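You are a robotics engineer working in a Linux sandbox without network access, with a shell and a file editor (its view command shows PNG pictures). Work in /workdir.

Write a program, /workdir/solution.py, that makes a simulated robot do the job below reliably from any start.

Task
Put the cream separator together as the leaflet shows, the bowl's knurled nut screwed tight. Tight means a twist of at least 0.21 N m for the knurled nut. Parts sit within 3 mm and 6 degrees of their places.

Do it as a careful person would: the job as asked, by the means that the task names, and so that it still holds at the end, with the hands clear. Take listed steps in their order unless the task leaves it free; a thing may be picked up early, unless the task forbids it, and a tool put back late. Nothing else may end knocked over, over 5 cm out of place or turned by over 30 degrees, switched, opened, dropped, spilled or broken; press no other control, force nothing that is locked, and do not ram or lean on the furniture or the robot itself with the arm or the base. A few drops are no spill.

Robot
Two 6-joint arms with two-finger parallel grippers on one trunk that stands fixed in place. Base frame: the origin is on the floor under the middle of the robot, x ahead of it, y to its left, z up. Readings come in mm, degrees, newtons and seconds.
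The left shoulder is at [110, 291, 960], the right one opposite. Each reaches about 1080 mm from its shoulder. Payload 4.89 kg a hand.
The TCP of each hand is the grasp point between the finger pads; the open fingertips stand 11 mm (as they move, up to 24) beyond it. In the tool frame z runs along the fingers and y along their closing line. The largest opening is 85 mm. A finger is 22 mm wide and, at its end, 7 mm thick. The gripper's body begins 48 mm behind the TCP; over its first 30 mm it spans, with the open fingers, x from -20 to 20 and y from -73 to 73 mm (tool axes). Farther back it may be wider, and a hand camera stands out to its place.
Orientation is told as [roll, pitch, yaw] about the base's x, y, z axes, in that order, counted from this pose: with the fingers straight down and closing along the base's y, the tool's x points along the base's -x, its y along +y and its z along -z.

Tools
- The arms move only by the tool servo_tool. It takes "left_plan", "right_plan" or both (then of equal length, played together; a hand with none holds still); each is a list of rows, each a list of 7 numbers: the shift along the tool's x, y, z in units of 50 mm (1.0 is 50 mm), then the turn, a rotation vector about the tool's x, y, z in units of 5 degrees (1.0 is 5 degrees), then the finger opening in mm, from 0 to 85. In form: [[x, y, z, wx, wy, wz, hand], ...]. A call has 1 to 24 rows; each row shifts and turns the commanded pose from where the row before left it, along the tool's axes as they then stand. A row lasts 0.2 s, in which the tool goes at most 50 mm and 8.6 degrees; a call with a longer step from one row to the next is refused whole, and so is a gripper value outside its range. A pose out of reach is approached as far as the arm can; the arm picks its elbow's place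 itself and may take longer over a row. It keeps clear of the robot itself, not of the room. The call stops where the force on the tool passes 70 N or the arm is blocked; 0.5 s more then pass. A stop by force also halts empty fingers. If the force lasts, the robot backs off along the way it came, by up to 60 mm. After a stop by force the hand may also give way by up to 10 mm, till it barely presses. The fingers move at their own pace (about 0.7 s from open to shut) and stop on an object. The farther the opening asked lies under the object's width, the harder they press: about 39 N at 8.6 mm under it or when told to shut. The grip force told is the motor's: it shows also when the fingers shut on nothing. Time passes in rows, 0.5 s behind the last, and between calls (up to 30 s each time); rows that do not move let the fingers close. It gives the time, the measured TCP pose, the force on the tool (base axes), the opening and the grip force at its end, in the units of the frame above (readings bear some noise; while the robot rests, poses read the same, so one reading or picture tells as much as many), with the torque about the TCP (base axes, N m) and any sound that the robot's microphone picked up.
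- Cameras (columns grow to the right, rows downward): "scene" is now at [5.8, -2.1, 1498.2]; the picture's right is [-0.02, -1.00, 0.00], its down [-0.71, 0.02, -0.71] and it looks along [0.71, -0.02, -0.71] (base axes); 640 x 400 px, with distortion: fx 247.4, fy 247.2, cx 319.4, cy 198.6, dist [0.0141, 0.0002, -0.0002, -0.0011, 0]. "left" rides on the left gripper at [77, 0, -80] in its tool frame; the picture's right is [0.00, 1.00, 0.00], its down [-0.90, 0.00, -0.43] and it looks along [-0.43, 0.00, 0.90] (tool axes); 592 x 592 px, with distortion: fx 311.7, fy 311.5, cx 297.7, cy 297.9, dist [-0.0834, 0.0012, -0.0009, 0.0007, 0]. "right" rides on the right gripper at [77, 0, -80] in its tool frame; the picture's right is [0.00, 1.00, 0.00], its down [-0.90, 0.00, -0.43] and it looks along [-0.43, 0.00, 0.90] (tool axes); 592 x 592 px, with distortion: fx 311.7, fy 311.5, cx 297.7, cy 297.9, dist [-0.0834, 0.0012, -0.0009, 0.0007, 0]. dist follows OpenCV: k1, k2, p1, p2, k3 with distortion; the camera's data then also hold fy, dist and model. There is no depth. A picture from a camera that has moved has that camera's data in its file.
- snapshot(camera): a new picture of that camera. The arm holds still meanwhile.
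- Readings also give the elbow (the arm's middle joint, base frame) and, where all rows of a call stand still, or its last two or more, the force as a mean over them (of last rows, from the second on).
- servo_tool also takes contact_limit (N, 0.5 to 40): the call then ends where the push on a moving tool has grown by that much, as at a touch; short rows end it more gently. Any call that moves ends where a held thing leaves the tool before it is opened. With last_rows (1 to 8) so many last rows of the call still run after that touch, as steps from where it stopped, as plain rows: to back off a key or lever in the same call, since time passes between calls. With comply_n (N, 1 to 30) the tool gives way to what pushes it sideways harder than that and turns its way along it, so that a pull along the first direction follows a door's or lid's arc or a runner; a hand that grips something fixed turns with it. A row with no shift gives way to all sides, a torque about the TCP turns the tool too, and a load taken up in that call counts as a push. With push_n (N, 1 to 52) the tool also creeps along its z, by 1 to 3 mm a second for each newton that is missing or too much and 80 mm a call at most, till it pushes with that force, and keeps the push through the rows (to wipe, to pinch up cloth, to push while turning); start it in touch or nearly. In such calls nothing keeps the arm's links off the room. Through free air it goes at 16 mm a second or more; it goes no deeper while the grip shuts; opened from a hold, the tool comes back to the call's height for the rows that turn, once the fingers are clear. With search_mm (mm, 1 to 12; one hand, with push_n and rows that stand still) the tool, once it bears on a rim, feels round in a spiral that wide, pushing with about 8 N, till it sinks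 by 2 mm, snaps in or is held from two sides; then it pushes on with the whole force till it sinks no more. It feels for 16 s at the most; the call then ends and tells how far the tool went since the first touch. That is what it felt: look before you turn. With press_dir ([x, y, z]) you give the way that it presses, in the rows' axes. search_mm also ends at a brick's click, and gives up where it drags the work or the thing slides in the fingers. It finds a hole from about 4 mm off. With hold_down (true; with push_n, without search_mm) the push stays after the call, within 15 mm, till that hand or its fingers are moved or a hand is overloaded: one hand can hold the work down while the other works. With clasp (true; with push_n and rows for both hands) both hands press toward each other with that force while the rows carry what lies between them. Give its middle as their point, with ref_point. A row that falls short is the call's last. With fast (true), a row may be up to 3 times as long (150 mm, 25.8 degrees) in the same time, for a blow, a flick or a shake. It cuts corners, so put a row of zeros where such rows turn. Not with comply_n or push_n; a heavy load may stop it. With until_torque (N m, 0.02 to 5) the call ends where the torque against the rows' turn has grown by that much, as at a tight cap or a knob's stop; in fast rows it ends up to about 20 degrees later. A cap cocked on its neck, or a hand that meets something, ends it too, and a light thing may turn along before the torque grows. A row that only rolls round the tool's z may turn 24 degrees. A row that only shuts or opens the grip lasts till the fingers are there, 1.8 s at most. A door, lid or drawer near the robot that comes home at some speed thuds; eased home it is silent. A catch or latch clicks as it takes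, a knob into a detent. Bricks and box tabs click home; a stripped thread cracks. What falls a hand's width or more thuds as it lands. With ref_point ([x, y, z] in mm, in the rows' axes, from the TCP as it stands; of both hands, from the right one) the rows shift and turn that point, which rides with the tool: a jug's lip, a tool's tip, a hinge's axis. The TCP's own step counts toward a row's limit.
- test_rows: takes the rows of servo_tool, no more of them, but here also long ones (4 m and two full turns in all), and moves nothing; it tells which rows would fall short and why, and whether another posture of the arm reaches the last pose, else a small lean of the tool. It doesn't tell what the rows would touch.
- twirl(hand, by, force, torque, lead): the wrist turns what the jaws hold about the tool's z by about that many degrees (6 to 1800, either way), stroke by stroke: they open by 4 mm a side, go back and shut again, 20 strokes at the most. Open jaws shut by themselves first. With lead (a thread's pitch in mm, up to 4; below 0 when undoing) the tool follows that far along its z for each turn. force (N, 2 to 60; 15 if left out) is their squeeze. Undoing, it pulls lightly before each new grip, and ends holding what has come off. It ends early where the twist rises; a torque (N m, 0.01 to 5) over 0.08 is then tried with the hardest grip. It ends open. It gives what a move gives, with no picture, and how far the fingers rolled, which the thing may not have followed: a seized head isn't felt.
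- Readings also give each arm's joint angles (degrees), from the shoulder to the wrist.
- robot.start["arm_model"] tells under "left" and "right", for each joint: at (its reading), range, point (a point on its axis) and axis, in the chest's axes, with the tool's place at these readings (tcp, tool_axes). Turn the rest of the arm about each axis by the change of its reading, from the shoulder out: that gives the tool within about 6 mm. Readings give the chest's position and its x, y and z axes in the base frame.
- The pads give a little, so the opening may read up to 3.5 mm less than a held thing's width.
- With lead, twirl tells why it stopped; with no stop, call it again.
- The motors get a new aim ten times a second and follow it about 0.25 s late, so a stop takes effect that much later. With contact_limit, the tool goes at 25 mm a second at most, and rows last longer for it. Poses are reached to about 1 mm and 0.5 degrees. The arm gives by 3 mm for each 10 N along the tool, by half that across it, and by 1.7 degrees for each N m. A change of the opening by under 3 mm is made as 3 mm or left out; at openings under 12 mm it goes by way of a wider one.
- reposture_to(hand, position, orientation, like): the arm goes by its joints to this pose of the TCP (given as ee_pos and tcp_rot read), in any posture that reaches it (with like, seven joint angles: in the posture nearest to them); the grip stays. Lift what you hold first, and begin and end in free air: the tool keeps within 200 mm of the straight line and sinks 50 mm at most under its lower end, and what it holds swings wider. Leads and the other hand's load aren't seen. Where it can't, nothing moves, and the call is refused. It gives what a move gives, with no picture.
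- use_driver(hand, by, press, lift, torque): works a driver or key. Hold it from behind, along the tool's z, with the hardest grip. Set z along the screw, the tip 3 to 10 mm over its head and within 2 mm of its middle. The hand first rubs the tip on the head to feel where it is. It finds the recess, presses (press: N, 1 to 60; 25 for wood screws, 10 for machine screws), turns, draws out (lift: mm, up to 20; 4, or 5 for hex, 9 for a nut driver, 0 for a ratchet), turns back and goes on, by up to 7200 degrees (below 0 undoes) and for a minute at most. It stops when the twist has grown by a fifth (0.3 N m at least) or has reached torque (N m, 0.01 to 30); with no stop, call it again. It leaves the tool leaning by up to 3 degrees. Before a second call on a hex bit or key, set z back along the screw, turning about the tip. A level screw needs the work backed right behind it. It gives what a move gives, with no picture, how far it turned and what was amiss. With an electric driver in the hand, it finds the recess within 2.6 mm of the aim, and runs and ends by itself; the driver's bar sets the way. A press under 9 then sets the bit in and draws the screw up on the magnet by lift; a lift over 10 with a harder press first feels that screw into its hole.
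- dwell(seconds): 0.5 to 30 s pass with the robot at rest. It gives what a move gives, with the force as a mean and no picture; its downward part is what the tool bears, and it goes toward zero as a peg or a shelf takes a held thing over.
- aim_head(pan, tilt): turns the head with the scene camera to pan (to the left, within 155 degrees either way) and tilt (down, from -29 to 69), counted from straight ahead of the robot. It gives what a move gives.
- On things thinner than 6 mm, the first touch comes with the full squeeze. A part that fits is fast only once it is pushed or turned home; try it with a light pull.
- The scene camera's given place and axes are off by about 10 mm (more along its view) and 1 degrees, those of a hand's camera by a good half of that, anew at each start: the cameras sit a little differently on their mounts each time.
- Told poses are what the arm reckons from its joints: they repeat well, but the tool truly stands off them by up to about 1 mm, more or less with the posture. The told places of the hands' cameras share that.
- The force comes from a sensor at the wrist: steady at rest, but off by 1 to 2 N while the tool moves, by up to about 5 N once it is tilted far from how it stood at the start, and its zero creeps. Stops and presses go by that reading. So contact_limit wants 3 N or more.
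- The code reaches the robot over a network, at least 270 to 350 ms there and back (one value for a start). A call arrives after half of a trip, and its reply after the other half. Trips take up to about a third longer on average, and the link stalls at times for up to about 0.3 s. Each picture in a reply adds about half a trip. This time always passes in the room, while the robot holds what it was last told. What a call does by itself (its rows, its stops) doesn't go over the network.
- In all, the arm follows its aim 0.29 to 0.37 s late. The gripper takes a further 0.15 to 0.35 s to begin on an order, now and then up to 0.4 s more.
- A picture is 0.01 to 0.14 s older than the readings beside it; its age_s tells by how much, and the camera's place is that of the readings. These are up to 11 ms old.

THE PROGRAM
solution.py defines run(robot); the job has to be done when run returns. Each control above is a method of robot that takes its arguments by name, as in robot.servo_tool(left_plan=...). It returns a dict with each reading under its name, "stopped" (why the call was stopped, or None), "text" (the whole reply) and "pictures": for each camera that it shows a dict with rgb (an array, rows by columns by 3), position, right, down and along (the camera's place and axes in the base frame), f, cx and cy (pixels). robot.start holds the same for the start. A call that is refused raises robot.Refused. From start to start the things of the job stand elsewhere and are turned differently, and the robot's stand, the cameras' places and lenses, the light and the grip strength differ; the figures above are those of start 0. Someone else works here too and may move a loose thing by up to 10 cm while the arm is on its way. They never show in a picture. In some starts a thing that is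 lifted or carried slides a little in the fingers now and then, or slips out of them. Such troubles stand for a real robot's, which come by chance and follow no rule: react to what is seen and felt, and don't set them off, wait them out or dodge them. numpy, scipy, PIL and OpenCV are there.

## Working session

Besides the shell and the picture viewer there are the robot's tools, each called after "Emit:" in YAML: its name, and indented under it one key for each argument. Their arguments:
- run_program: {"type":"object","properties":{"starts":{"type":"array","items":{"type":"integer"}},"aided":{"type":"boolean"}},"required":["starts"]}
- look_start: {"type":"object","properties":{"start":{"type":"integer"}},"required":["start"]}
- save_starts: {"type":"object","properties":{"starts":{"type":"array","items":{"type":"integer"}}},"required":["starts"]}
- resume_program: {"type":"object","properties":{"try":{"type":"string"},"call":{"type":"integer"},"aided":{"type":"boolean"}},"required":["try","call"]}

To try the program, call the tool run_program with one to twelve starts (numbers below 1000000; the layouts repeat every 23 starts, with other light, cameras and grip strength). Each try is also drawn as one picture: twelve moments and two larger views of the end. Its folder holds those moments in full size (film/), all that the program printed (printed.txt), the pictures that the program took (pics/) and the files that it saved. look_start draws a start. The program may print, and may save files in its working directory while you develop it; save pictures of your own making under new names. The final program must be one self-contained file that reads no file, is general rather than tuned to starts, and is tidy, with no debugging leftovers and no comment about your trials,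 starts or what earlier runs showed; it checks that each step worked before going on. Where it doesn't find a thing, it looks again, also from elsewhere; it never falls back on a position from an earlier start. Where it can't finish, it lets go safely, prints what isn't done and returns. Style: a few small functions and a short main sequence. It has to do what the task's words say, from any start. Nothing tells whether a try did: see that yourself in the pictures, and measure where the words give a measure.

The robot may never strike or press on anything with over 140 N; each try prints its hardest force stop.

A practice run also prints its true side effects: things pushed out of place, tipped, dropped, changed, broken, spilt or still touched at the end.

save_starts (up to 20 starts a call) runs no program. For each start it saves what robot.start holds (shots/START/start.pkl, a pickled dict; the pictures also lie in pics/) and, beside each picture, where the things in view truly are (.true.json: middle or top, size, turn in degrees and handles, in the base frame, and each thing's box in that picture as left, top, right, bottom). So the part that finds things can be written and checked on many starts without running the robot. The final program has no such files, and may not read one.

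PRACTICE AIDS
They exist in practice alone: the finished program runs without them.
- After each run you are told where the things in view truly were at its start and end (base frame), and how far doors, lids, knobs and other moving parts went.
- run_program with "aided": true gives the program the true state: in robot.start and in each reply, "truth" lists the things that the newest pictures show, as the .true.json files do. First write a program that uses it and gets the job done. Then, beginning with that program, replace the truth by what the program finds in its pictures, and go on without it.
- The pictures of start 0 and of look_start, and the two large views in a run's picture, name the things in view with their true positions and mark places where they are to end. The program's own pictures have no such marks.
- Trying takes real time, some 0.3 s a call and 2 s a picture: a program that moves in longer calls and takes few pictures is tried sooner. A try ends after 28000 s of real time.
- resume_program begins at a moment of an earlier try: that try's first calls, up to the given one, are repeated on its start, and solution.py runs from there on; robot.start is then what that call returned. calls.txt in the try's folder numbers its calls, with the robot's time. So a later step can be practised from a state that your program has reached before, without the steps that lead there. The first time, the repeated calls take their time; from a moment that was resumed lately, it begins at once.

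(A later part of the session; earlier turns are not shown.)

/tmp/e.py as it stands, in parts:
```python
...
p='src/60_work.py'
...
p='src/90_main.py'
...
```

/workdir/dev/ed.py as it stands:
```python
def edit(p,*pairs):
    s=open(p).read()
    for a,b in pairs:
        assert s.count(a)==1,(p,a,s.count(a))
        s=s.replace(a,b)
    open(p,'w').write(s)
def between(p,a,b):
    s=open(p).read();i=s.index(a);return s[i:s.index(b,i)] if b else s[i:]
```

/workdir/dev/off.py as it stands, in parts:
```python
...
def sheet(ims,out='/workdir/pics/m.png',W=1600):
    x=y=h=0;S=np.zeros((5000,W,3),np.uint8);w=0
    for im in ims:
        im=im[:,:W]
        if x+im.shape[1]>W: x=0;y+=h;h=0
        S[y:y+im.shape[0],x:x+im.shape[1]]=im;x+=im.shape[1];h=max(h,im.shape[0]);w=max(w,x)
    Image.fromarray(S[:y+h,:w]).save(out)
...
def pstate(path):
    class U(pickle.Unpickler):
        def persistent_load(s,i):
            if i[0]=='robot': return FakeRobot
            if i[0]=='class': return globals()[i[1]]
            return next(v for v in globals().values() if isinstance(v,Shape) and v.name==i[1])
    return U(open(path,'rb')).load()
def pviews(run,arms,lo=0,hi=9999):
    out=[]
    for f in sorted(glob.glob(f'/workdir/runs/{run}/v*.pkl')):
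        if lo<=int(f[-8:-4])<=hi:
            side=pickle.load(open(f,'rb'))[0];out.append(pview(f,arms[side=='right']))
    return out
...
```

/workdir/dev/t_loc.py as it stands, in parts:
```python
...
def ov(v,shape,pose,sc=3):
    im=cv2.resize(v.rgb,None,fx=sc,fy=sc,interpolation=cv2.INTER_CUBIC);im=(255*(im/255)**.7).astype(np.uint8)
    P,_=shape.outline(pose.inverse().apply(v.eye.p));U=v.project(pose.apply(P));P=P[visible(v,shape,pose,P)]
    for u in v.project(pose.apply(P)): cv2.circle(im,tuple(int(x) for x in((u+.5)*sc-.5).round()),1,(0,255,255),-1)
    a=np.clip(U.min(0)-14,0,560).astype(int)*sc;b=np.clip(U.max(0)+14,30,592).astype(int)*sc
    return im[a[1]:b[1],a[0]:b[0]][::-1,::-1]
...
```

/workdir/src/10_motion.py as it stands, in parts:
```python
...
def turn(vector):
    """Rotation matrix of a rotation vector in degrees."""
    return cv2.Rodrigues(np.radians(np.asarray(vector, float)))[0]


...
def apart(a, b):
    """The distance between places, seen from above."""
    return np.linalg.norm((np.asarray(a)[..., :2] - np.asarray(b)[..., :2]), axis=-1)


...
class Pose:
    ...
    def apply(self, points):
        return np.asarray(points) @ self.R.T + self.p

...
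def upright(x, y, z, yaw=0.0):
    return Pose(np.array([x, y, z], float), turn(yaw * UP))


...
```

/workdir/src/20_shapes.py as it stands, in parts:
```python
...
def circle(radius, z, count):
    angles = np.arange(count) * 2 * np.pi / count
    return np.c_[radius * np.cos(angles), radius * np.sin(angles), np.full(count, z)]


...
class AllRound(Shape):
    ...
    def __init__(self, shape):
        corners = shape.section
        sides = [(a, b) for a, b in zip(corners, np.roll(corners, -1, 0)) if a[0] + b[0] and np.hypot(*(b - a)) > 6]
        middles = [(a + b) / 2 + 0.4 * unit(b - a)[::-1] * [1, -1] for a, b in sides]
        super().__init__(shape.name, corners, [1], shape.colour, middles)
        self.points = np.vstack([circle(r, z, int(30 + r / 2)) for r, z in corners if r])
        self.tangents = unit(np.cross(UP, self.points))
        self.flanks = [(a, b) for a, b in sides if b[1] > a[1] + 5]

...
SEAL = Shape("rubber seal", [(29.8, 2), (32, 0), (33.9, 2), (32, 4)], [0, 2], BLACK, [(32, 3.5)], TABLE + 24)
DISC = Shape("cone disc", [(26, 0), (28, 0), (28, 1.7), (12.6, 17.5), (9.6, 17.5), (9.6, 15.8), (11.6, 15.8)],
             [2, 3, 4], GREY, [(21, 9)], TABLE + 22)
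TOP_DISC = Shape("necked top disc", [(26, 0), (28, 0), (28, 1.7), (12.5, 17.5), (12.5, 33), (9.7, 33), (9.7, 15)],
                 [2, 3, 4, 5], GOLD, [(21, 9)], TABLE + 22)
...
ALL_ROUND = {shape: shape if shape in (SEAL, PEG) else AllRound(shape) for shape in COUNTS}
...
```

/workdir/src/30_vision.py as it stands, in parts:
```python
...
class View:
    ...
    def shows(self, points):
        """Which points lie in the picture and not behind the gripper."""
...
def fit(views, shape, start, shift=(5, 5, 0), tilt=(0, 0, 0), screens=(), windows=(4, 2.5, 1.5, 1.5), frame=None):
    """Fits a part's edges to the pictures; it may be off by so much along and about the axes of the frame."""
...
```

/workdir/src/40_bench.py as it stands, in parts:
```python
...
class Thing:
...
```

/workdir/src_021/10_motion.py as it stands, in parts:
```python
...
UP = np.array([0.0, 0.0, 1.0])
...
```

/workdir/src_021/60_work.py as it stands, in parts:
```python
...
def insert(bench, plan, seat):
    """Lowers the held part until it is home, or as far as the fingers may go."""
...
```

```bash
cd /workdir/dev && cat > t_loc2.py <<'E'
from t_loc import *
run='021_start6';S=sorted(glob.glob(f'../runs/{run}/state_*'));arms,bench,_=pstate(S[-1])
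V=[v for v in pviews(run,arms,176,215) if v.shows(np.array([682,92,770.]))];print([v.file[-8:] for v in V]);V=V[:5]
sh=ALL_ROUND[DISC];mid=8.75*UP;best=None
for az in range(0,360,30):
  for dz in(0,6):
    R=turn(az*UP)@turn([0,152,0]);p=Pose(np.array([680,96,754.+dz])-R@mid,R)
    s=fit(V,sh,p,(5,5,5),(8,8,8),(),(6,4,3,2,1.5),upright(*p.apply(mid)))
    if best is None or s.match>best.match: best=s
print(Thing(sh,best.pose).middle,Thing(sh,best.pose).tilt,best.match,best.colour)
sheet([ov(v,sh,best.pose,5) for v in V])
E
python3 t_loc2.py
```

```text
['0180.pkl', '0187.pkl', '0190.pkl', '0192.pkl', '0194.pkl', '0201.pkl', '0208.pkl', '0215.pkl']
[679.84  97.54 753.64] 152.76660333663855 0.5345543324947357 0.8606060606060606
```

View /workdir/pics/m.png

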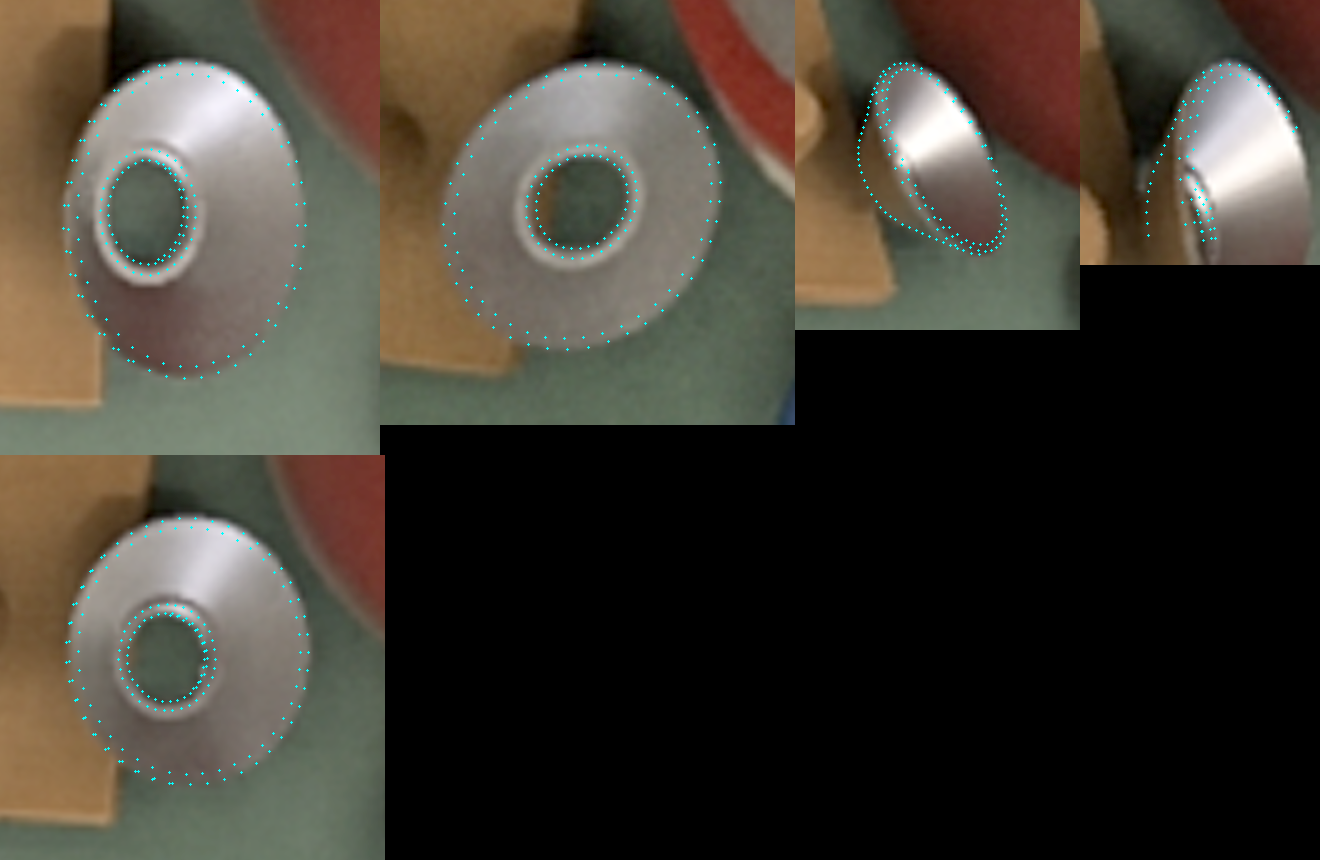

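```bash
cd /workdir && cat > /tmp/e4.py <<'E'
import sys; sys.path.insert(0,'dev')
from ed import *
edit('src/20_shapes.py',
('''        self.points = np.vstack([circle(r, z, int(30 + r / 2)) for r, z in corners if r])
''','''        distinct = corners[(corners[:, 0] > 0) & (apart(corners, np.roll(corners, -1, 0)) > 1.5)]
        self.points = np.vstack([circle(r, z, int(30 + r / 2)) for r, z in distinct])
'''),
('''[(26, 0), (28, 0), (28, 1.7), (12.6, 17.5), (9.6, 17.5), (9.6, 15.8), (11.6, 15.8)]''','''[(27, 0), (28, 0), (28, 1.7), (12.6, 17.5), (9.6, 17.5), (9.6, 16.2), (12.4, 16.2)]'''),
('''[(26, 0), (28, 0), (28, 1.7), (12.5, 17.5), (12.5, 33), (9.7, 33), (9.7, 15)]''','''[(27, 0), (28, 0), (28, 1.7), (12.5, 17.5), (12.5, 33), (9.7, 33), (9.7, 17)]'''),
)
E
python3 /tmp/e4.py; cd dev && python3 t_loc.py 2>&1 | grep -v strays | sed 's/np.float64//g'
```

```text
[array([663.52, 231.9 , 775.24]), array([1098.71,  143.15,  801.65]), array([ 665.94, -308.12,  774.7 ])] 1.0867328643798828
  locate [(110, (0.39)), (130, (0.32)), (99, (0.32)), (109, (0.29)), (85, (0.19)), (101, (0.18)), (135, (0.17)), (147, (0.17))]
3 [659.31 221.04 768.51] 109.58831711650681 0.392946720123291 0.7403549382716049 0.8430877192982456 8.439173460006714
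[array([682.02,  91.94, 777.07]), array([ 664.23, -305.26,  779.54]), array([1153.23,   -1.19,  775.77])] 1.0964195728302002
  locate [(149, (0.75)), (156, (0.72)), (154, (0.71)), (157, (0.69)), (152, (0.69)), (151, (0.68)), (146, (0.67)), (25, (0.65))]
2 [679.54  98.03 754.76] 149.273134605684 0.7484575510025024 1.0 1.0 2.9732701778411865
```

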